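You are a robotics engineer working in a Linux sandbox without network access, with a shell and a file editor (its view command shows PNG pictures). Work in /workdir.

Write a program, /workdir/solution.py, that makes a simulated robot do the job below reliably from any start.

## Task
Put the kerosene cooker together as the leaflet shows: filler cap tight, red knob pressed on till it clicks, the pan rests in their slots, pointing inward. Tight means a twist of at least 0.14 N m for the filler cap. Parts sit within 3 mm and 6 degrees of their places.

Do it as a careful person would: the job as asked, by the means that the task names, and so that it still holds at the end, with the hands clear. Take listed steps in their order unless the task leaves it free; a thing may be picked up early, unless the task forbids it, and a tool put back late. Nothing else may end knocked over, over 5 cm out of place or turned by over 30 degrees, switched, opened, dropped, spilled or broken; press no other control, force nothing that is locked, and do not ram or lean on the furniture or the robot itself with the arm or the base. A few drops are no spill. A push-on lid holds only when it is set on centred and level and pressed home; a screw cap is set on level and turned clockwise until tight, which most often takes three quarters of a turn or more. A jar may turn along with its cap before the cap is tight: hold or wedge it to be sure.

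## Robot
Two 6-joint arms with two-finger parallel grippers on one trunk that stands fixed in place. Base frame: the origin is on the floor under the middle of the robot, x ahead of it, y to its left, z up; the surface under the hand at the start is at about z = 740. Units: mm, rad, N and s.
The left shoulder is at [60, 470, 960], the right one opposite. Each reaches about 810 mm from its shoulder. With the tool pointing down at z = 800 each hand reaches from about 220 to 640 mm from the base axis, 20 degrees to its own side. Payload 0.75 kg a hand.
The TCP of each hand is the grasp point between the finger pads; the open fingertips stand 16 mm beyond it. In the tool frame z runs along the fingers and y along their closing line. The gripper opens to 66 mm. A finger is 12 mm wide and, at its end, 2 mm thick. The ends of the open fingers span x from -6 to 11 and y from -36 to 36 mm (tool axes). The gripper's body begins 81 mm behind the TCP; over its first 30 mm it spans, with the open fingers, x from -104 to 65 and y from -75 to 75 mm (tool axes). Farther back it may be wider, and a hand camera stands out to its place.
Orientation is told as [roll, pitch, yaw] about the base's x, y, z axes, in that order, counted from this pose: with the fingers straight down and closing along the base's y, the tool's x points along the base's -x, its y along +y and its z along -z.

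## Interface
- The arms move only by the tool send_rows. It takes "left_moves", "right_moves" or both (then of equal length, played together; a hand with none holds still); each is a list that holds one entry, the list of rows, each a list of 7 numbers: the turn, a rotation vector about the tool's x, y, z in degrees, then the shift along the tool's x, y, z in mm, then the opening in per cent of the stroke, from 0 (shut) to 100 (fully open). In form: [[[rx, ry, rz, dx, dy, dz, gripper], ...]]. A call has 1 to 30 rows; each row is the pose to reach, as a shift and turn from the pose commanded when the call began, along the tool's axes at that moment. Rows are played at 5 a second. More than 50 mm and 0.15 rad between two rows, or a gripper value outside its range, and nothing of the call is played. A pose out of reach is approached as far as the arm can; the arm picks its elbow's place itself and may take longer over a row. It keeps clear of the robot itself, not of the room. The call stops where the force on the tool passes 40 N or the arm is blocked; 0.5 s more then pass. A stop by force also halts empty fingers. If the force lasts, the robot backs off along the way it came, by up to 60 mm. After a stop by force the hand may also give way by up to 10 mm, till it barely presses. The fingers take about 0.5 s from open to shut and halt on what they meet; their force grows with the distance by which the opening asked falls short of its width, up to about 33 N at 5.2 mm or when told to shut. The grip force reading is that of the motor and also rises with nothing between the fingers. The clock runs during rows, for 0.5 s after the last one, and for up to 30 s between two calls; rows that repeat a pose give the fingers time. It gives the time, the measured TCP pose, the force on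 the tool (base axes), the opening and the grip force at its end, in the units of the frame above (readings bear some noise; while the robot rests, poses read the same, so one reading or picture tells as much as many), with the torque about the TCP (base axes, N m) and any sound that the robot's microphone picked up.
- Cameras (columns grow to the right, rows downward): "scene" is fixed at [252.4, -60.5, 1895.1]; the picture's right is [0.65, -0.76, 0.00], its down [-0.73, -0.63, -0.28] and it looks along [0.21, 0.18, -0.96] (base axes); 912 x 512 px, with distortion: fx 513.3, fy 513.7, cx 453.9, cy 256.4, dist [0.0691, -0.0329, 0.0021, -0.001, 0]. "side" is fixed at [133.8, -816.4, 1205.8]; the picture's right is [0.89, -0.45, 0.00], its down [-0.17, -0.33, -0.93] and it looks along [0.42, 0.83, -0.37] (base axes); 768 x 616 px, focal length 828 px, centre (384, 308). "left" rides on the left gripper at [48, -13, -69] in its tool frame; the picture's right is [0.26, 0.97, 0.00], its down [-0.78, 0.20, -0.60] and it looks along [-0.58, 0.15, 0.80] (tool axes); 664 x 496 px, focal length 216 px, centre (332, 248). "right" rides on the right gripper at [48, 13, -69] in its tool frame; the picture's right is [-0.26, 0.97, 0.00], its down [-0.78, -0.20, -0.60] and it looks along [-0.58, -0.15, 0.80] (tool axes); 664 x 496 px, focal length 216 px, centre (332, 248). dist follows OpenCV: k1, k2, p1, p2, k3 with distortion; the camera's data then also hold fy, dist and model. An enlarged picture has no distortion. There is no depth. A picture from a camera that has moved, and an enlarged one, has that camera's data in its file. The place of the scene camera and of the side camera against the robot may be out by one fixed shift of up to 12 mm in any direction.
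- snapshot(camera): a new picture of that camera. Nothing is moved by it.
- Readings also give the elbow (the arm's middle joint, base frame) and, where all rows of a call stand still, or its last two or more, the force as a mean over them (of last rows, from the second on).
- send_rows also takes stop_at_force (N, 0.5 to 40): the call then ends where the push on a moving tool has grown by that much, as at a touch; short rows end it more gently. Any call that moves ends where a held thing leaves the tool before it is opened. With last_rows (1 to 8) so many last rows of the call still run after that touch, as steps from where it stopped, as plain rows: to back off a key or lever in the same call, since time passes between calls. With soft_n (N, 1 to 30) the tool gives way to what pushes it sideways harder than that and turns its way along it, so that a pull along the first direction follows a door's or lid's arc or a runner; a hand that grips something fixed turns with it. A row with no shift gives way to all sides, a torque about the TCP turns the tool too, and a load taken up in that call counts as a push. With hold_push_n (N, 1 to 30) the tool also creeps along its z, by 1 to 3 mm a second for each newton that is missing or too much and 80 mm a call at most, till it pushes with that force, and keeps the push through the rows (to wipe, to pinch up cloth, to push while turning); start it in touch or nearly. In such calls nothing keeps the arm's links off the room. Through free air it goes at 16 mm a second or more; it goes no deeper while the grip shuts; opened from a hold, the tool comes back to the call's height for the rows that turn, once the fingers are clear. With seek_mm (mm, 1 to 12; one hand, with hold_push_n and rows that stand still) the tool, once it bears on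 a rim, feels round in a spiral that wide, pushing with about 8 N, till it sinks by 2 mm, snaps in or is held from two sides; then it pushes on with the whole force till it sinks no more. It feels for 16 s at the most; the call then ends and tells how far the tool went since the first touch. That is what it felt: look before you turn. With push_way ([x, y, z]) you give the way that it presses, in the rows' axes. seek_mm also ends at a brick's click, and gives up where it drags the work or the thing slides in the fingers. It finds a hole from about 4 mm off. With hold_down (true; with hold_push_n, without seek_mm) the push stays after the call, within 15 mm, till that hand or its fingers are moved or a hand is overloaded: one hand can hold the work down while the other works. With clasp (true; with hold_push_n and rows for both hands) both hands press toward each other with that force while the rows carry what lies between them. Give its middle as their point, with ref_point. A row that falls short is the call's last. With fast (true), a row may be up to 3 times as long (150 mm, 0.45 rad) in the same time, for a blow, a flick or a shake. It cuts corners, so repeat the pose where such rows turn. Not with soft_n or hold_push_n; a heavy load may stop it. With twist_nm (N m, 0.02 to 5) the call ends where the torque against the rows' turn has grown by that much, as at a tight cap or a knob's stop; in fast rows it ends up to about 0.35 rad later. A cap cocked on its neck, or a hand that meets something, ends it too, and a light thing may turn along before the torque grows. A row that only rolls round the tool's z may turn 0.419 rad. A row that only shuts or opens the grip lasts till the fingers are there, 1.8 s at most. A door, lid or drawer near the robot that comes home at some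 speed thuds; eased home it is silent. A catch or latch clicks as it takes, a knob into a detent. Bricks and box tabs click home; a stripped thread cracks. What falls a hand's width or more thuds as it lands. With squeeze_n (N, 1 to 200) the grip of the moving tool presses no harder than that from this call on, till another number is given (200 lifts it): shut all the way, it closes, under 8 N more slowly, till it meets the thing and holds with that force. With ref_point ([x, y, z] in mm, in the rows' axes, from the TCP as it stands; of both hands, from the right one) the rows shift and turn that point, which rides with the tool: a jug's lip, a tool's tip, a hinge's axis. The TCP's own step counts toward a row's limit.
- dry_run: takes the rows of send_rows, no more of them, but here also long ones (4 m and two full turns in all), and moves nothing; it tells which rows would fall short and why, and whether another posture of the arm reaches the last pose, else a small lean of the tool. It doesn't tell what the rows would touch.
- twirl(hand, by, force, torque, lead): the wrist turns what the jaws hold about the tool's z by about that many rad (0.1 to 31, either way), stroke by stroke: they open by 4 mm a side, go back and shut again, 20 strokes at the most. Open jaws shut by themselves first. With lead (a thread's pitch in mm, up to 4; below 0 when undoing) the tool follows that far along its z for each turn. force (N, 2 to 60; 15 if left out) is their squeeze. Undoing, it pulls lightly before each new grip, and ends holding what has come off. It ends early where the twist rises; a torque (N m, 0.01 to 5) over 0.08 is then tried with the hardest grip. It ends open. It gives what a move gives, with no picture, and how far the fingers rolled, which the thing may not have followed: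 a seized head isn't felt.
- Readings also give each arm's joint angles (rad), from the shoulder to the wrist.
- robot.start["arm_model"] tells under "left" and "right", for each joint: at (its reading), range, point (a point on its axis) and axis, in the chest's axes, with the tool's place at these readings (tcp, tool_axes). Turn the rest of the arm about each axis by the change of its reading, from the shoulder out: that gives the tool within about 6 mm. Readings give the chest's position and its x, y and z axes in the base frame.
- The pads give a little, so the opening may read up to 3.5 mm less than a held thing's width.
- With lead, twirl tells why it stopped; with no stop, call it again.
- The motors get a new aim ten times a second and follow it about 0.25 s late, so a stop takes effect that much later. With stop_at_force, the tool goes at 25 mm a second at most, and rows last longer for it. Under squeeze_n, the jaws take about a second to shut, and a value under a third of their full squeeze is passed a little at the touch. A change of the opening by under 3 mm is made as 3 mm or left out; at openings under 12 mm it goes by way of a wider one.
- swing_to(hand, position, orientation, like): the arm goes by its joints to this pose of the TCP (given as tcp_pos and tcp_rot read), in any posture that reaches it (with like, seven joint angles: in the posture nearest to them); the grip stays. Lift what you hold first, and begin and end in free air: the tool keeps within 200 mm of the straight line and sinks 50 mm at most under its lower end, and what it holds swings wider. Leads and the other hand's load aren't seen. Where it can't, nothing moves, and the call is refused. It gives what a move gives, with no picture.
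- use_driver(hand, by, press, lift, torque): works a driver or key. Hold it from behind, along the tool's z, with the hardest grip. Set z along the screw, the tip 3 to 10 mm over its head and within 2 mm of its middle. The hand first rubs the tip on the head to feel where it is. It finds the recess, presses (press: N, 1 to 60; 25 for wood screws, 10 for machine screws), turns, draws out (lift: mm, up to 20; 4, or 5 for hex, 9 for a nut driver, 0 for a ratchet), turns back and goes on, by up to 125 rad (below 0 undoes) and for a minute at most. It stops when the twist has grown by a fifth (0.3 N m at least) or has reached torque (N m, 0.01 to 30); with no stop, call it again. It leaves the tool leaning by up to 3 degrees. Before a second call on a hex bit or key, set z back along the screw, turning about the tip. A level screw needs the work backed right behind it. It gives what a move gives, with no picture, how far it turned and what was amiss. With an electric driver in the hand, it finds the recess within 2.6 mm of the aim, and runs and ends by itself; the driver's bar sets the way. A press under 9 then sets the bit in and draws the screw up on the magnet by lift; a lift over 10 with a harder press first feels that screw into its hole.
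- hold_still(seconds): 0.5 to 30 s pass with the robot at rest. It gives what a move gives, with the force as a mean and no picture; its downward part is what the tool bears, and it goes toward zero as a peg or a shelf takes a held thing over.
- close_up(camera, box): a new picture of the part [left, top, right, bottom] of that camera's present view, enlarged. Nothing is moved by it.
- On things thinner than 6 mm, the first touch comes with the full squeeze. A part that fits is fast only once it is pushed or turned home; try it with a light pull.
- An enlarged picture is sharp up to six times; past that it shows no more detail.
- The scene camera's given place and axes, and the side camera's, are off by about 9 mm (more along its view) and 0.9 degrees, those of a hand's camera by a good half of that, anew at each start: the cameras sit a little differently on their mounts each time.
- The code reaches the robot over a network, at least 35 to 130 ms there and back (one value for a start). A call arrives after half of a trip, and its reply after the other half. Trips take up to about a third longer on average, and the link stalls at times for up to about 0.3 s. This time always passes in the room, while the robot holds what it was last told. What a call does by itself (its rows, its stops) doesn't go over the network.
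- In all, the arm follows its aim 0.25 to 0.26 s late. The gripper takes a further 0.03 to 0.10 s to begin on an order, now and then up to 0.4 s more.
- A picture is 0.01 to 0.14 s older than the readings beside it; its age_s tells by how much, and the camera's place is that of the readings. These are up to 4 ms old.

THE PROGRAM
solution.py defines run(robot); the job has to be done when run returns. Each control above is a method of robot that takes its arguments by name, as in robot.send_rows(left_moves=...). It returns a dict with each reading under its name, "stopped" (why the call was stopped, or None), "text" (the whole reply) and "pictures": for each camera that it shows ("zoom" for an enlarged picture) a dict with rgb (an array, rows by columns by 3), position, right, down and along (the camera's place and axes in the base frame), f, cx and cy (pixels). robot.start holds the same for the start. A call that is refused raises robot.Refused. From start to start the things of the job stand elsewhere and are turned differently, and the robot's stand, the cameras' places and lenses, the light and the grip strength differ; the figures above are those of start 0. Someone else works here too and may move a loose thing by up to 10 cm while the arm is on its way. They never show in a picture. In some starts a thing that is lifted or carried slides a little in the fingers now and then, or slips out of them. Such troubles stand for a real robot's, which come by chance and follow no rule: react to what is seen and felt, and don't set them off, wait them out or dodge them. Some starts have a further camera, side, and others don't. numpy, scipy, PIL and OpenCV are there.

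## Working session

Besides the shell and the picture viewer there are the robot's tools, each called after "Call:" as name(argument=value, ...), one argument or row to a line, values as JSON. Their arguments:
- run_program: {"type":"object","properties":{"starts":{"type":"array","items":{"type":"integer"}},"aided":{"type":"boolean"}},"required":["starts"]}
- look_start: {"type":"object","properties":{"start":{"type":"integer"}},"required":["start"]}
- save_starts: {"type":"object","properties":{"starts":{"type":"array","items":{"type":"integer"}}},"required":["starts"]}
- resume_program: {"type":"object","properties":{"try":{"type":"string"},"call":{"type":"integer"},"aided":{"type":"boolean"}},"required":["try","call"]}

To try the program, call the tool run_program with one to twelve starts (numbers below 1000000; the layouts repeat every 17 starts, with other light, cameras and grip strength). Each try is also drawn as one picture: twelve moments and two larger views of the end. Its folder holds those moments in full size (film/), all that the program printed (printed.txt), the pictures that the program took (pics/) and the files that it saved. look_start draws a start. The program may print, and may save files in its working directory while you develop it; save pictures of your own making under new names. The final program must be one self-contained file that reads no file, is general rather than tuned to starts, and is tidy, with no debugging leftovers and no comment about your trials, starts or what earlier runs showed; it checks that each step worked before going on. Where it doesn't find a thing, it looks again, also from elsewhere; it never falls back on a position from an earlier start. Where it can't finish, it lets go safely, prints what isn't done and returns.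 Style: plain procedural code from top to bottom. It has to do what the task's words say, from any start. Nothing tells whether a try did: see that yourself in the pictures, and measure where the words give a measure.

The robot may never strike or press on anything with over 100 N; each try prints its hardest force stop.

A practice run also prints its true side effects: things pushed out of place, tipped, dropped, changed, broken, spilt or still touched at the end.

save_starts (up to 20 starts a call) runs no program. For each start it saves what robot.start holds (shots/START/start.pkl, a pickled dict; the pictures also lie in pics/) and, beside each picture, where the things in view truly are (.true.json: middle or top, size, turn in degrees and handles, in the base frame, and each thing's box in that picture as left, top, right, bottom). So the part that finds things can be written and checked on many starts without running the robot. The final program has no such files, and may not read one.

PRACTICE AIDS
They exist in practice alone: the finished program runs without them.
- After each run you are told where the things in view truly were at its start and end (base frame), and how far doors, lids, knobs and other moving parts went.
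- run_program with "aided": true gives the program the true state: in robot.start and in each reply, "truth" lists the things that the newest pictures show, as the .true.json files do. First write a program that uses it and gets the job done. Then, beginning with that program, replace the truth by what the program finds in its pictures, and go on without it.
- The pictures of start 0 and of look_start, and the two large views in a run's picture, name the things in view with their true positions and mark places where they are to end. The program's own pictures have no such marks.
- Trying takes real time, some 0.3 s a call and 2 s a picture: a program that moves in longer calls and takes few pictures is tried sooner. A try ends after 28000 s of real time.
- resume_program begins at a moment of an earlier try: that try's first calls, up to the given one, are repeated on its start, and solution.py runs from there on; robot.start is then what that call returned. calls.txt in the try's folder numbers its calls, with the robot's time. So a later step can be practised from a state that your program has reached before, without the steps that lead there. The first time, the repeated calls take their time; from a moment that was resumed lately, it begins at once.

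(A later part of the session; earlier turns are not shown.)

View /workdir/runs/049_start218/film.png

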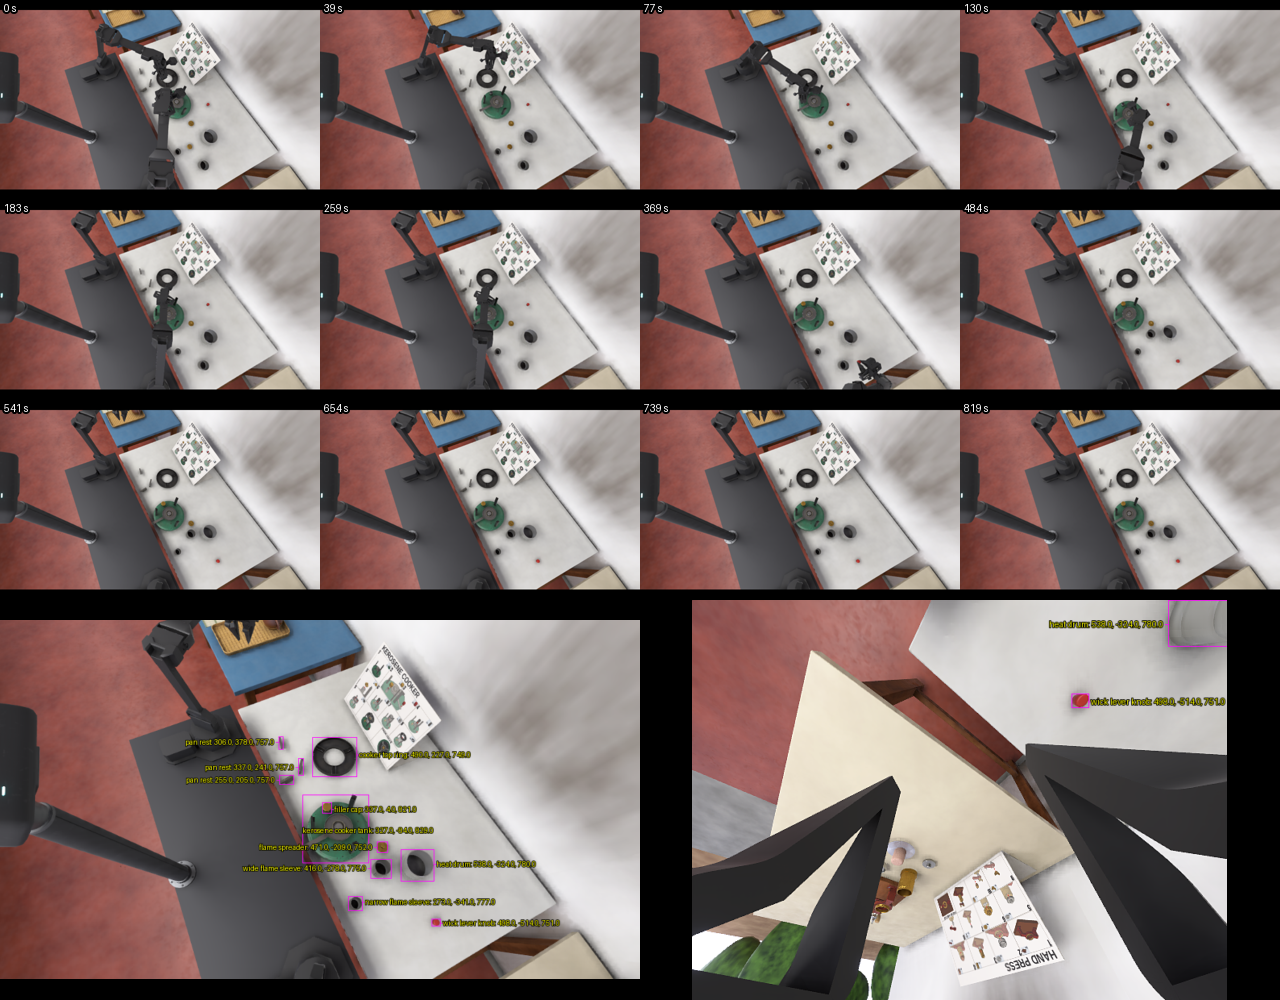

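```bash
cd /workdir && ls runs/049_start218 runs/049_start218/pics | head -40; cat src/g_plan.py
```

```text
runs/049_start218:
calls.txt
film
film.png
pics
printed.txt
solution.py

runs/049_start218/pics:
000_left.json
000_left.png
000_right.json
000_right.png
000_scene.json
000_scene.png
000_side.json
000_side.png
007_scene.json
007_scene.png
008_zoom.json
008_zoom.png
009_zoom.json
009_zoom.png
010_zoom.json
010_zoom.png
011_zoom.json
011_zoom.png
012_zoom.json
012_zoom.png
016_left.json
016_left.png
020_left.json
020_left.png
024_left.json
024_left.png
031_right.json
031_right.png
039_left.json
039_left.png
042_left.json
# ---------------------------------------------------------------- room to move

def box_points(outline, half_width, pitch=15):
    """Points on the faces of a prism, from its outline in the tool's x and z."""
    ring = np.vstack([np.linspace(a, b, int(norm(np.subtract(a, b)) / pitch) + 1, endpoint=False)
                      for a, b in zip(outline, outline[1:] + outline[:1])])
    return np.array([(x, y, z) for x, z in ring for y in np.linspace(-half_width, half_width, int(2 * half_width / pitch) + 2)])


HAND_POINTS = np.vstack([
    box_points(oblong(-22, 22, -100, -70), 76), box_points(oblong(22, 36, -101, -94), 60),
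    box_points(oblong(-26, 24, -215, -100), 24, 20), box_points(oblong(43, 67, -94, -70), 25),
    box_points([(-104, -100), (-26, -112), (-26, -148), (-114, -126)], 31)])
FINGER_POINTS = np.array([(x, y, z) for z, x0, x1, y1 in ((16, -2.4, 7.5, 1.7), (4, -6, 10, 6.6), (-10, -11, 13, 12.4),
                                                           (-25, -15, 16, 18.5), (-44, -23, 31, 28), (-60, -23, 30, 28))
                          for x in (x0, (x0 + x1) / 2, x1) for y in (y1 / 6, y1)])
COLUMNS = {kind: [(0, 0, FOOTPRINTS[kind], 2 * SHAPES[kind]["middle"][2])] for kind in SHAPES}
COLUMNS["ring"] = [(0, 0, 97, 13)]
COLUMNS["rest"] = [(x, 0, 7, 35) for x in np.linspace(-26, 26, 6)]
COLUMNS["tank"] = [(0, 0, 117, 48), (0, 0, 52, 90), (*NECK, 13, 82), (*PIN, 4, 74), (*PIN, 14, 61), (118, 0, 10, 61)] + [
    (95 * np.cos(a), 95 * np.sin(a), 11, 177) for a in np.radians(POSTS)]


def columns_of(things):
    """Upright columns that cover the things: x, y, radius and the height of the top."""
    columns = [(*moved(thing["pose"], (x, y, 0))[:2], radius, thing["pose"][2, 3] + top + radius * np.sin(lean(thing["pose"])))
               for thing in things for x, y, radius, top in COLUMNS[thing["kind"]]]
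    return np.reshape(columns, (-1, 4))


def clearance(arm, tools, opening, columns, carried=np.zeros((0, 3))):
    """For a stack of tool poses, how far hand, forearm and carried points stay from columns, table, leaflet and stand."""
    fingers = np.vstack([(FINGER_POINTS + (0, opening / 2, 0)) * (1, side, 1) for side in (-1, 1)])
    points = np.vstack([fingers, carried, HAND_POINTS]) @ tools[:, :3, :3].transpose(0, 2, 1) + tools[:, None, :3, 3]
    wrists = tools[:, :3, 3] - arm["links"][2] * tools[:, :3, 2]
    back = unit(arm["shoulder"] - wrists)
    forearm = [wrists + along * back + aside * np.cross(back, UP) - (0, 0, 35 - along / 8)
               for along in range(0, 280, 20) for aside in (-30, -10, 10, 30)]
    x, y, z = np.concatenate([points, np.stack(forearm, 1)], 1).T
    room = np.minimum(off_leaflet(x, y, z), np.maximum(x - 185, z - 845))
    room[len(fingers):] = np.minimum(room, z - TABLE)[len(fingers):]
    for middle_x, middle_y, radius, top in columns:
        room = np.minimum(room, np.maximum(np.hypot(x - middle_x, y - middle_y) - radius, z - top))
    return room.min(0)


def lifted(arm, pose, height):
    """The pose raised by so much, and leaning toward the shoulder or away from it as little as the joints ask."""
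    axis, leans = unit(np.cross(pose[:3, 3] - arm["shoulder"], UP)), np.radians(np.arange(-60, 61, 2))
    poses = np.tile(shift(z=height) @ pose, (len(leans), 1, 1))
    poses[:, :3, :3] = rotation(np.outer(leans, axis)) @ pose[:3, :3]
    joints = true_joints(arm, poses)
    return poses[np.argmin(abs(joints - np.clip(joints, LOWEST, HIGHEST))[:, 1:5].sum(1) + 0.05 * abs(leans))]


def travel(job, arm, goal, opening=None, watchful=False):
    """Go up, across above everything, and down to the goal, with a new opening from the top on.

    If watchful, a part that has slid on the way up is not taken across.
    """
    start, columns = tool_pose(arm), columns_of(standing(job))
    carried = moved(arm["holds"]["grip"], SHAPES[arm["holds"]["kind"]]["corners"][::3]) if arm["holds"] else np.zeros((0, 3))
    for height in np.arange(max(start[2, 3], goal[2, 3]), 1200, 15):
        first, last = [true_joints(arm, lifted(arm, pose, height - pose[2, 3])) for pose in (start, goal)]
        count = int(abs((last - first) * (16, 12, 12, 8, 8, 8)).max()) + 2
        across = [shift(*arm["errors"][18:21]) @ chain(arm, joints)[6] for joints in np.linspace(first, last, count)]
        fine = np.array([pose for a, b in zip(across, across[1:]) for pose in [a] + between(a, b, 15)])
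        if clearance(arm, fine, max(arm["opening"], opening or 0), columns, carried).min() > 28:
            break
    up, down = [[lifted(arm, pose, rise) for rise in np.arange(height - pose[2, 3], 0, -25)[1:]] + [lifted(arm, pose, 0)]
                for pose in (start, goal)]
    for leg in np.array_split([lifted(arm, start, 0)] * (not up[1:]) + up[-2::-1], 2 if watchful and up[2:] else 1):
        drive(job, arm, [reading_for(arm, pose) for pose in leg])
        if watchful:
            look(job, arm)
            say("slid %.1f" % slid_by(arm["holds"]["kind"], arm["holds"]["grip"]))  # DEBUG
            if slid_by(arm["holds"]["kind"], arm["holds"]["grip"]) > 4:
                raise Trouble(f"the {arm['holds']['name']} slides in the fingers")
    arm["opening"] = opening or arm["opening"]
    drive(job, arm, [reading_for(arm, pose) for pose in across + down])


def park(job, arm):
    """Take the arm out of the other's way and out of the scene camera's view."""
    side = np.sign(arm["shoulder"][1])
    goal = shift(300, 660 * side, 1070) @ spin(0.67 * side) @ spin(np.pi, (0, 1, 0))
    if norm(tool_pose(arm)[:3, 3] - goal[:3, 3]) > 60:
        travel(job, arm, goal)


def park_arms(job, but=None):
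    for arm in job["arms"].values():
        if arm is not but:
            park(job, arm)


def nearest_arm(job, place):
    return min(job["arms"].values(), key=lambda arm: norm(arm["shoulder"] - place))


def viewpoint(job, arm, thing, turn, least=90):
    """The lowest pose of the tool, turned aside by so much, from which its camera has a free view of a thing."""
    middle = moved(thing["pose"], SHAPES[thing["kind"]]["middle"])
    beside = shift(*middle) @ spin(np.angle(flat(middle - arm["shoulder"])) + turn) @ shift(-35) @ spin(np.pi, (0, 1, 0))
    for height in range(least, 270, 20):
        tool = lifted(arm, beside, height)
        view = arm["mount"] @ inv(tool)
        sight = moved(view, [middle])
        if (cast(bodies_of(standing(job, but=[thing]), view), unit(sight))[0][0] > norm(sight)
                and clearance(arm, tool[None], 66, columns_of(standing(job)))[0] > 25):
            break
    return tool


def guesses_for(thing):
    """The ways in which a part may lie where it was found: kind, pose, and how loosely that holds. The ring may lean on something."""
    if thing["kind"] == "ring":
        return [("ring", thing["pose"], spread(4, 6))]
    return [(kind, thing["pose"] @ spin(np.radians(angle)), spread((0, 0, 12 * (kind in OBLONG)), (7, 7, 1.5)))
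            for kind in thing["may be"] for angle in range(0, 360, 30 if kind in OBLONG else 360)]


def inspect(job, thing):
    """Where it is in doubt how a part lies on the table, look from two sides; the guess that explains most edges wins."""
    if thing["seat"] is not None or not thing["in doubt"]:
        return
    arm, guesses, gains, fits = nearest_arm(job, thing["pose"][:3, 3]), guesses_for(thing), 0, []
    park_arms(job, but=arm)
    for turn in (-0.75, 0.75):
        travel(job, arm, viewpoint(job, arm, thing, turn, 170 if thing["kind"] == "ring" else 90), 66)
        picture, view = look(job, arm, doubtful=[thing]), view_of(arm)
        others = finger_bodies(arm) + bodies_of(standing(job, but=[thing]), view)
        fits.append([fit(picture, [(SHAPES[kind], view @ pose)], others, view @ pose, prior) for kind, pose, prior in guesses])
        gains += np.array([result["length"].sum() * (result["score"] - 0.4) for result in fits[-1]])
    kind, pose, _ = guesses[gains.argmax()]
    best = max((results[gains.argmax()] for results in fits), key=lambda result: result["score"] * result["length"].sum())
    say("\nINSPECT", thing["name"], kind, "%.2f" % best["score"], best["step"] * (57, 57, 57, 1, 1, 1), "lean %.0f" % np.degrees(lean(pose @ pose_of(best["step"]))), [(guesses[i][0], int(i), round(gains[i])) for i in np.argsort(-gains)[:4]])  # DEBUG
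    if best["score"] < 0.37:
        job["false finds"].append(pose[:2, 3])
        thing["pose"] = None
        raise Trouble(f"the {thing['name']} is not where it seemed to be")
    thing["kind"], thing["may be"], thing["in doubt"] = kind, [kind], False
    thing["pose"] = pose @ pose_of(best["step"] * (1, 1, 1, 1, 1, kind == "ring"))


def survey(job):
    """Find anew every thing that is in no hand, with the scene camera."""
    park_arms(job)
    picture = enlarged_picture(job, "scene", job["scene"])
    known = [(thing, thing["pose"]) for thing in standing(job) if thing["kind"] != "tank" and thing["seat"] is None]
    tank = job["things"]["tank"]["pose"]
    for thing in job["things"].values():
        thing["pose"] = None
    find_top(job, picture)
    find_tank(job, picture, tank)
    for thing, pose in known:
        if judge(job, picture, model_of(job, thing), pose, spread((0, 0, 1), (2, 2, 0)))[0] > 0.25:
            thing["pose"] = pose
    for thing in missing_parts(job) if job["scene"] is not None else ():
        suspect(thing)
        if thing["kind"] == "ring":
            find_fallen_ring(job, picture)
    find_missing(job, picture, tank)
    job["scene"] = picture["view"]


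def search_from_above(job):
    """Sweep the table with the hand cameras till every thing is found, and the fingers have shown well against it."""
    for arm in job["arms"].values():
        side = np.sign(arm["shoulder"][1])
        for x, y, yaw in ((400, 380, 0.2), (290, 330, 0.3), (450, 170, 0.5), (260, 100, 0.6)):
            lacking = missing_parts(job) or job["things"]["tank"]["pose"] is None
            if lacking or arm["fitted"] < WELL_FITTED:
                travel(job, arm, shift(x, side * y, 1000) @ spin(-side * yaw) @ spin(np.pi, (0, 1, 0)), 44)
                look(job, arm)
            if lacking:
                find_missing(job, dict(enlarged_picture(job, arm["hand"], view_of(arm)), fingers=finger_bodies(arm)))
        park(job, arm)


# ---------------------------------------------------------------- choosing grips and routes
# For each kind: the point between the pads in the part's frame, the width there, and the opening to come and go with.

HOLDS = {"cap": ((0, 0, 11), 34, 50), "knob": ((0, 0, 14), 22, 38), "narrow sleeve": ((0, 0, 55), 40, 58),
         "spreader": ((0, 0, 18.5), 13, 32), "wide sleeve": ((0, 0, 51), 58, 66), "drum": ((0, 46.6, 64), 3, 17),
         "ring": ((0, 70, 7.5), 48, 64), "rest": ((6, 0, 22), 10, 40), "tank": ((95, 0, 135), 17.6, 40),
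         "lying cap": ((2, 0, 17), 34, 50), "upturned cap": ((0, 0, 10.5), 34, 50), "lying knob": ((2, 0, 10.5), 21, 38),
         "upturned knob": ((0, 0, 11), 21, 38), "lying narrow sleeve": ((15, 0, 20), 40, 58), "lying wide sleeve": ((14, 0, 29), 58, 66),
         "lying drum": ((29, 46.4, 44), 3, 20), "upended rest": ((2, 0, 25), 10, 34), "left-side rest": ((-9, 0, 9), 35, 52),
         "right-side rest": ((-9, 0, 9), 35, 52)}

# For each kind: its seat on what bears it, and the heights above that seat at which it meets something on its way in.
SEATS = {"cap": shift(*NECK, 72), "knob": shift(*PIN, 62), "narrow sleeve": shift(z=79), "spreader": shift(z=68),
         "wide sleeve": shift(z=79), "drum": shift(z=79), "ring": shift(z=165), "rest": shift(59, 0, 4)}
ENTRIES = {"cap": (10,), "knob": (12,), "narrow sleeve": (11,), "spreader": (7,), "wide sleeve": (92, 7), "drum": (92, 7),
           "ring": (12,), "rest": (14,)}
MARGINS = np.array([0.1, 0.05, 0.12, 0.1, 0.1, 0.15])


def grip_at(kind, place, flip, tilt):
    """The tool's pose in the part's frame: at a place round it, turned, and tilted about the closing line."""
    pads = (1.2, 0, 11) if kind == "cap" else PADS
    return spin(place) @ shift(*HOLDS[kind][0]) @ spin(flip) @ spin(np.pi + tilt, (0, 1, 0)) @ inv(shift(*pads))


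def grips_for(kind):
    limit = {"ring": 24, "drum": 32, "tank": 40}.get(kind, 56 if kind in FALLEN else 48)
    tilts, places = np.radians(range(-limit, limit + 1, 8)), np.radians({"ring": range(0, 120, 10), "tank": POSTS}.get(kind, [0]))
    flips = (0, np.pi) if kind in (*NOT_ROUND, *FALLEN, "drum") else (0,)
    grips = np.array([grip_at(kind, place, flip, tilt) for place in places for flip in flips for tilt in tilts])
    return grips[grips[:, 0, 2] < -0.7] if kind == "lying drum" else grips


def same_poses(kind, pose):
    """The poses at which the part looks as it does at this one."""
    step = 120 if kind == "ring" else 15 if kind not in OBLONG else 180 if kind.endswith(("sleeve", "drum")) else 360
    return np.array([pose @ spin(np.radians(angle)) for angle in range(0, 360, step)])


def starts_for(thing):
    """The poses in which a part may be taken, with their costs; a rest turns between the fingers when they close on it askew."""
    if thing["kind"] != "rest" or thing["seat"] is not None:
        return same_poses(thing["kind"], thing["pose"]), 0.0
    middle, skews = shift(*HOLDS["rest"][0]), np.radians([0, -15, 15, -30, 30, -42, 42])
    return np.array([thing["pose"] @ middle @ spin(skew) @ inv(middle) for skew in skews]), 4 * abs(skews)[:, None]


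def slots_of(ring):
    return np.array([ring @ spin(angle) @ SEATS["rest"] for angle in np.radians(SLOTS)])


def seats_for(job, thing):
    """The poses at which the part may be put on."""
    things, kind, base = job["things"], thing["upright"], bearer_of(job, thing)["pose"]
    if kind == "cap":
        return base @ np.array([SEATS[kind], SEATS[kind] @ spin(np.pi)])
    if kind == "rest":
        taken = [other["pose"] for other in things.values() if other["kind"] == kind and other["done"]]
        return np.array([slot for slot in slots_of(base) if all(norm(slot - pose) > 30 for pose in taken)])
    return same_poses(kind, (things["narrow sleeve"]["pose"] if kind == "spreader" else base) @ SEATS[kind])


def rise_of(kind):
    """How far the hand has to rise from its grip till the fingertips are above the part."""
    return 2 * SHAPES[kind]["middle"][2] - HOLDS[kind][0][2] + 7


def grip_costs(job, arm, thing, poses, grips, entry=0):
    """For each pose of a part and each grip, how awkward it is to work there; infinite where it cannot be done."""
    kind, tools = thing["kind"], (poses[:, None] @ grips).reshape(-1, 4, 4)
    joints = np.stack([true_joints(arm, shift(z=height) @ tools) for height in (0, max(rise_of(kind), entry) + 12)])
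    joints[..., 5] -= arm["errors"][5]
    spare = np.minimum(joints - LOWEST, HIGHEST - joints).min(0)
    tilt = np.arccos(np.clip(-tools[:, 2, 2], -1, 1))
    costs = 2 * tilt + 0.1 * abs(joints[0, :, 5]) + 4 * np.maximum(0.47 - spare[:, 2], 0)
    margin = max(1 - 0.4 * job["caution"], 0.2) if thing["grip"] is None else -0.3
    costs[(spare < margin * MARGINS).any(1) | (tilt > (0.1 if entry and kind == "cap" else 1))] = np.inf
    fine, columns = np.flatnonzero(np.isfinite(costs)), columns_of(standing(job, but=with_mounted(job, thing)))
    for some in np.array_split(fine, len(fine) // 200 + 1) if len(fine) else ():
        room = clearance(arm, tools[some], HOLDS[kind][2], columns)
        costs[some] += np.where(room > 2 * margin, 10 / (abs(room) + 2), np.inf)
    return costs.reshape(len(poses), len(grips))


def plan_move(job, thing, goals, entry=0, extra=0.0):
    """The cheapest way to take a part to one of the goals, which may have extra costs."""
    plans = []
    for arm in job["arms"].values():
        if thing["grip"] is None:
            grips, (starts, skewed) = grips_for(thing["kind"]), starts_for(thing)
            taking = grip_costs(job, arm, thing, starts, grips) + skewed
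        else:
            grips, starts = inv(thing["grip"])[None], [None]
            taking = np.array([[0 if arm["holds"] is thing else np.inf]])
        usable = np.flatnonzero(np.isfinite(taking.min(0)))
        if len(usable) and len(goals):
            costs = taking.min(0)[usable] + grip_costs(job, arm, thing, goals, grips[usable], entry) + np.reshape(extra, (-1, 1))
            goal, grip = np.unravel_index(costs.argmin(), costs.shape)
            plans.append({"cost": costs.min(), "arm": arm, "start": starts[taking[:, usable[grip]].argmin()],
                          "grip": grips[usable[grip]], "goal": goals[goal]})
    return min(plans, key=lambda plan: plan["cost"], default={"cost": np.inf})


def rests_in_reach(job, ring):
    """Whether every pan rest can be taken to every slot of a ring at this pose, if need be from hand to hand."""
    job = dict(job, things={**job["things"], "ring": dict(job["things"]["ring"], pose=ring)})
    return all(np.isfinite(plan_move(job, rest, slot, ENTRIES["rest"][0])["cost"])
               or np.isfinite(plan_hand_over(job, rest, slot, "rest")["cost"])
               for rest in standing(job) if rest["kind"] == "rest" for slot in slots_of(ring)[:, None])


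def free_spots(job, thing, avoid=()):
    """Poses on the table, twelve at each place, where the part is clear of all things and of the columns to avoid."""
    grid = table_grid()[32:-32:12, ::10].reshape(-1, 3)
    size, room = FOOTPRINTS[thing["kind"]], off_leaflet(*grid.T)
    for x, y, radius, _ in [*columns_of(standing(job, but=[thing])), *avoid]:
        room = np.minimum(room, norm(grid[:, :2] - (x, y), axis=1) - radius)
    near = np.min([norm(grid[:, :2] - arm["shoulder"][:2], axis=1) for arm in job["arms"].values()], 0) < 620
    places = grid[near & (room > size + 28) & (inside_top(job, grid) > max(size + 8, 45)), :2]
    return np.reshape([on_table(*place, yaw) for place in places for yaw in np.radians(range(0, 360, 30))], (-1, 4, 4))


def plan_hand_over(job, thing, goals, kind):
    """The cheapest way to set a part down, as it lies or turned into the given kind, where a hand can take it anew.

    That next grip is to serve for the goals, or else to slant enough for another quarter turn.
    """
    then = thing if kind == thing["kind"] else dict(thing, kind=kind)
    spots = free_spots(job, then)
    grips, onward = grips_for(kind), np.full(len(spots), np.inf)
    for arm in job["arms"].values():
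        leaving = (np.where(grips[:, 0, 2] < -0.6, 0, np.inf) if kind in FALLEN
                   else grip_costs(job, arm, then, goals, grips, ENTRIES[kind][0]).min(0))
        if then is not thing and kind not in FALLEN:
            leaving = np.minimum(leaving, 6)
        usable = np.isfinite(leaving)
        if usable.any() and len(spots):
            onward = np.minimum(onward, (grip_costs(job, arm, then, spots, grips[usable]) + leaving[usable]).min(1))
    if kind not in NOT_ROUND:
        onward = np.repeat(onward.reshape(-1, 12).min(1), 12)
    if then is not thing:
        spots = spots @ inv(SHAPES[thing["kind"]]["tip"])
    return plan_move(job, thing, spots[np.isfinite(onward)], extra=onward[np.isfinite(onward)])


def plan_aside(job, thing, place, distance, avoid=()):
    """The cheapest way to set a part down on a free spot at about this distance from a place."""
    spots = free_spots(job, thing, avoid)
    extra = abs(norm(spots[:, :2, 3] - place[:2], axis=1) - distance) / 80
    near = extra < extra.min(initial=9) + 3
    return plan_move(job, thing, spots[near], extra=extra[near])


# ---------------------------------------------------------------- choosing where the tank is to stand
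# Here places and directions on the table are complex numbers.

TRAIL = 190.0
EASY_REACH = {"cap": 520, "knob": 560, "ring": 530, "rest": 505}


def flat(point):
    return point[0] + 1j * point[1]


def stance_of(pose):
    return flat(pose[:, 3]), flat(pose[:, 0])


def towed(middle, facing, post, way):
    """Where the tank ends when the post at this angle is drawn along a straight way; it trails behind like a cart."""
    out = facing * np.exp(1j * post)
    off = np.angle(out * np.conj(way))
    turn = np.exp(1j * (2 * np.arctan(np.tan(off / 2) * np.exp(-abs(way) / TRAIL)) - off))
    return middle + way + HOLDS["tank"][0][0] * out * (1 - turn), facing * turn


def towed_pose(pose, post, way):
    middle, facing = towed(*stance_of(pose), post, way)
    return on_table(middle.real, middle.imag, np.angle(facing))


def strain(job, parts, middle, facing, caution):
    """How hard it is to put these parts on a tank that stands so; a drag counts about 1.

    With caution, the seats are to be nearer, and the tank is to leave more room round the first part.
    """
    total = caution * (parts[0]["seat"] is None) * np.maximum(250 - abs(middle - flat(parts[0]["pose"][:, 3])), 0) / 60
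    for thing in parts:
        kind, costs = thing["upright"], []
        seat = middle + facing * {"cap": flat(NECK), "knob": flat(PIN)}.get(kind, 0)
        for arm in job["arms"].values():
            shoulder = flat(arm["shoulder"])
            away = thing["pose"] is not None and abs(flat(thing["pose"][:, 3]) - shoulder) > (570 if kind == "cap" else 660)
            beyond = np.maximum(abs(seat - shoulder) - EASY_REACH.get(kind, 560) + 25 * caution, 0)
            handing = (20 if kind == "ring" else 2.5) * (1 + 2 * caution)
            costs.append((beyond / 35) ** 3 * (1 if kind in ("cap", "knob") else 0.4) + away * handing)
        total = total + np.min(costs, 0)
    return total


def drags_from(job, middle, facing, loose):
    """All drags from this stance: post, way, stance reached, cost, and which of the loose things are in the way."""
    post, off, length = [grid.ravel() for grid in np.meshgrid(np.radians(POSTS), np.radians(range(-120, 121, 20)), range(40, 290, 30))]
    way = length * facing * np.exp(1j * (post + off))
    middles, facings = towed(middle, facing, post, way * np.linspace(0, 1, 7)[:, None])
    wrists = middles[::3] + facings[::3] * np.exp(1j * post) * np.reshape((95, 140, 185), (3, 1, 1))
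    spans = np.array([abs(wrists - flat(arm["shoulder"])) for arm in job["arms"].values()])
    overhang = np.maximum(117 - inside_top(job, np.stack([middles[-1].real, middles[-1].imag], -1)), 0)
    fine = ((spans > 270) & (spans < 550)).all(2).any((0, 1)) & (overhang <= 35 * job["things"]["knob"]["done"]) & (middles[-1].real < 590)
    middles, facings, length = middles[:, fine, None], facings[:, fine, None], length[fine]
    spots, sizes = np.array([flat(thing["pose"][:, 3]) for thing in loose]), [FOOTPRINTS[thing["kind"]] for thing in loose]
    gaps = np.minimum(abs(middles - spots) - 117, abs(middles + facings * PIN[0] - spots) - 12) - sizes
    in_way = gaps[1:].min(0) < np.minimum(14 + length[:, None] / 15, gaps[0] - 1)
    costs = 0.7 + length / 300 + (off[fine] / 2) ** 2 + overhang[fine] / 12
    return post[fine], way[fine], middles[-1, :, 0], facings[-1, :, 0], costs, in_way


def grip_for_drag(job, post, way):
    """The arm and the grip on this post that serve best all along the way, and the poses that the tank passes."""
    tank = job["things"]["tank"]
    passed = np.array([towed_pose(tank["pose"], post, way * part) for part in np.linspace(0, 1, 9)])
    grips = np.split(grips_for("tank"), 3)[np.argmin(abs(np.radians(POSTS) - post))]
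    costs = np.array([grip_costs(job, arm, tank, passed[::4], grips).sum(0) for arm in job["arms"].values()])
    hand, grip = np.unravel_index(costs.argmin(), costs.shape)
    return {"cost": costs.min(), "arm": job["arms"][HANDS[hand]], "grip": grips[grip], "post": post, "way": way, "passed": passed}


def plan_drag(job, parts, caution):
    """The first of the drags that bring the tank within reach for these parts at the least cost; None where it is best left.

    The more drags there have been in a row, the more one has to gain.
    """
    tank = job["things"]["tank"]
    loose = standing(job, but=with_mounted(job, tank))
    tolls = np.array([thing["toll"] for thing in loose])
    queue, cheapest = [(0, 0, *stance_of(tank["pose"]), np.zeros(len(loose), bool), None)], {}
    best, best_drag, count = strain(job, parts, *stance_of(tank["pose"]), caution) - 0.6 - 0.15 * job["drags"] ** 2, None, 0
    while queue and queue[0][0] < best:
        cost, _, middle, facing, cleared, first = heappop(queue)
        total = cost + strain(job, parts, middle, facing, caution)
        if first and total < best and np.isfinite(grip_for_drag(job, *first[:2])["cost"]):
            best, best_drag = total, first
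        posts, ways, middles, facings, costs, in_way = drags_from(job, middle, facing, loose)
        costs = cost + costs + (in_way & ~cleared) @ tolls
        for i in np.flatnonzero(costs < best):
            cell = (middles[i].real // 30, middles[i].imag // 30, np.angle(facings[i]) // 0.3)
            if costs[i] < cheapest.get(cell, np.inf) - 0.1:
                cheapest[cell], count = costs[i], count + 1
                heappush(queue, (costs[i], count, middles[i], facings[i], cleared | in_way[i], first or (posts[i], ways[i], in_way[i])))
    say("\ndrag total %.1f" % best, count)  # DEBUG
    if best_drag is None:
        return None
    return dict(grip_for_drag(job, *best_drag[:2]), blockers=[thing for thing, hit in zip(loose, best_drag[2]) if hit])
```

```bash
cd /workdir && cat src/h_work.py
```

```text
# ---------------------------------------------------------------- taking and setting down

def goal_of(arm, target, offset, height):
    """The tool's pose at which it, or the part that it holds, is at an offset from the target, and raised by the height."""
    pose = shift(z=height) @ (target["pose"] @ offset if target else offset)
    return pose @ inv(arm["holds"]["grip"]) if arm["holds"] else pose


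def working_point(arm):
    return arm["holds"]["grip"][:3, 3] if arm["holds"] else PADS


def align(job, arm, target, offset, height, mm):
    """Move, look and correct till the hand is that near to its goal."""
    for attempt in range(6):
        settle(job, arm, goal_of(arm, target, offset, height), 0.8 * mm, working_point(arm))
        look(job, arm, target)
        miss, angle = miss_of(arm, goal_of(arm, target, offset, height), working_point(arm))
        say("miss", miss, "%.1f" % np.degrees(angle))  # DEBUG
        if norm(miss * (1, 1, 0.5)) < mm * (1 + attempt / 4) and angle < 0.015 * (1 + mm):
            return
    raise Trouble(f"the {arm['hand']} hand does not come to its place")


def take(job, arm, thing, grip):
    """Close the fingers on a thing, with the tool at this pose in the thing's frame."""
    _, width, opening = HOLDS[thing["kind"]]
    aslant = thing["kind"] == "lying drum" or lean(thing["pose"]) > 0.1
    ready, rise = (grip @ shift(z=-30), 0) if aslant else (grip, rise_of(thing["kind"]) + 10)
    park_arms(job, but=arm)
    travel(job, arm, goal_of(arm, thing, ready, rise + 30), opening)
    look(job, arm, thing)
    align(job, arm, thing, ready, rise, min((opening - width) / 4, 3))
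    align(job, arm, thing, grip, 0, 1.6)
    set_opening(job, arm, 0)
    say("width", arm["width"])  # DEBUG
    if not holds_firmly(arm, thing):
        raise Trouble(f"the fingers missed the {thing['name']}")


def holds_firmly(arm, thing):
    width = HOLDS[thing["kind"]][1]
    return max(width - 5, 0.3) < arm["width"] < width + 4


def pick_up(job, thing, plan):
    arm, turn = plan["arm"], inv(thing["pose"]) @ plan["start"]
    take(job, arm, thing, turn @ plan["grip"])
    thing["planned"], thing["fitted"], thing["seat"], arm["holds"] = inv(plan["grip"]), 0, None, thing
    thing["grip"] = squared(inv(tool_pose(arm)) @ thing["pose"] @ turn, thing["planned"])
    glide(job, arm, shift(z=rise_of(thing["kind"]) + 10) @ tool_pose(arm), 8)
    look(job, arm)


def release(job, arm, opening, kind):
    """Open the fingers where they are, and rise above the kind of thing that they held."""
    drive(job, arm, [arm["joints"]])
    set_opening(job, arm, opening)
    glide(job, arm, lifted(arm, tool_pose(arm), rise_of(kind) + 12), 8)


def set_down(job, arm, spot, height):
    """Stand the held part on the table, feeling the way down from this height on."""
    thing, kind = arm["holds"], arm["holds"]["kind"]
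    travel(job, arm, goal_of(arm, None, spot, height + 30))
    look(job, arm)
    align(job, arm, None, spot, height, 4)
    creep(job, arm, goal_of(arm, None, spot, -2), working_point(arm), 4)
    pose, thing["grip"], arm["holds"] = tool_pose(arm) @ thing["grip"], None, None
    if lean(spot) > 1:
        pose, thing["kind"] = pose @ SHAPES[kind]["tip"], FALLEN[kind][0]
        suspect(thing)
    thing["pose"] = on_table(*pose[:2, 3], heading(pose))
    release(job, arm, HOLDS[kind][2], thing["kind"])
    look(job, arm, thing)


def move_part(job, thing, plan):
    """Take a part to another spot on the table; one that is still in the hand after a setback may hang lower than it seems."""
    if not np.isfinite(plan["cost"]):
        raise Trouble(f"there is no way to move the {thing['name']}")
    say("\n==== move", thing["name"], thing["kind"], plan["arm"]["hand"], plan["goal"][:2, 3], "%.1f" % plan["cost"], "lean %.0f" % np.degrees(lean(plan["goal"])), "tilt %.0f" % np.degrees(np.arccos(min(1, -plan["grip"][2, 2]))))  # DEBUG
    height = 12 if thing["grip"] is None else 34
    if thing["grip"] is None:
        pick_up(job, thing, plan)
    set_down(job, plan["arm"], plan["goal"], height)


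def drag_tank(job, drag):
    """Clear the way, then draw the tank along by a post, turning the hand as the tank turns."""
    tank, arm, grip = job["things"]["tank"], drag["arm"], drag["grip"]
    way = np.vstack([columns_of([dict(tank, pose=pose)]) for pose in drag["passed"]])
    for thing in drag["blockers"]:
        inspect(job, thing)
        plan = plan_aside(job, thing, nearest_arm(job, thing["pose"][:3, 3])["shoulder"], 430, way)
        if not np.isfinite(plan["cost"]):
            thing["toll"] += 6
            return
        move_part(job, thing, plan)
    say("\n==== drag", arm["hand"], np.round(drag["way"]), drag["passed"][-1][:2, 3])  # DEBUG
    take(job, arm, tank, grip)
    job["drags"] += 1
    goal, sag = flat(moved(drag["passed"][-1] @ grip, PADS)), arm["sag"]
    for _ in range(int(abs(drag["way"]) / 12) + 5):
        pads = flat(moved(tool_pose(arm), PADS))
        if abs(goal - pads) < 8 or abs(pads - flat(moved(tank["pose"] @ grip, PADS))) > 7:
            break
        step = (goal - pads) * min(20 / abs(goal - pads), 1)
        glide(job, arm, towed_pose(tank["pose"], drag["post"], step) @ grip, 8)
        put(job, tank, towed_pose(tank["pose"], drag["post"], flat(moved(tool_pose(arm), PADS)) - pads))
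        look(job, arm, tank)
        say("at", tank["pose"][:2, 3], "%.0f" % np.degrees(heading(tank["pose"])), step_of(inv(tank["pose"] @ grip) @ tool_pose(arm)) * (57, 57, 57, 1, 1, 1), arm["width"])  # DEBUG
    arm["sag"] = sag
    release(job, arm, HOLDS["tank"][2], "tank")
    look(job, arm, tank)
```

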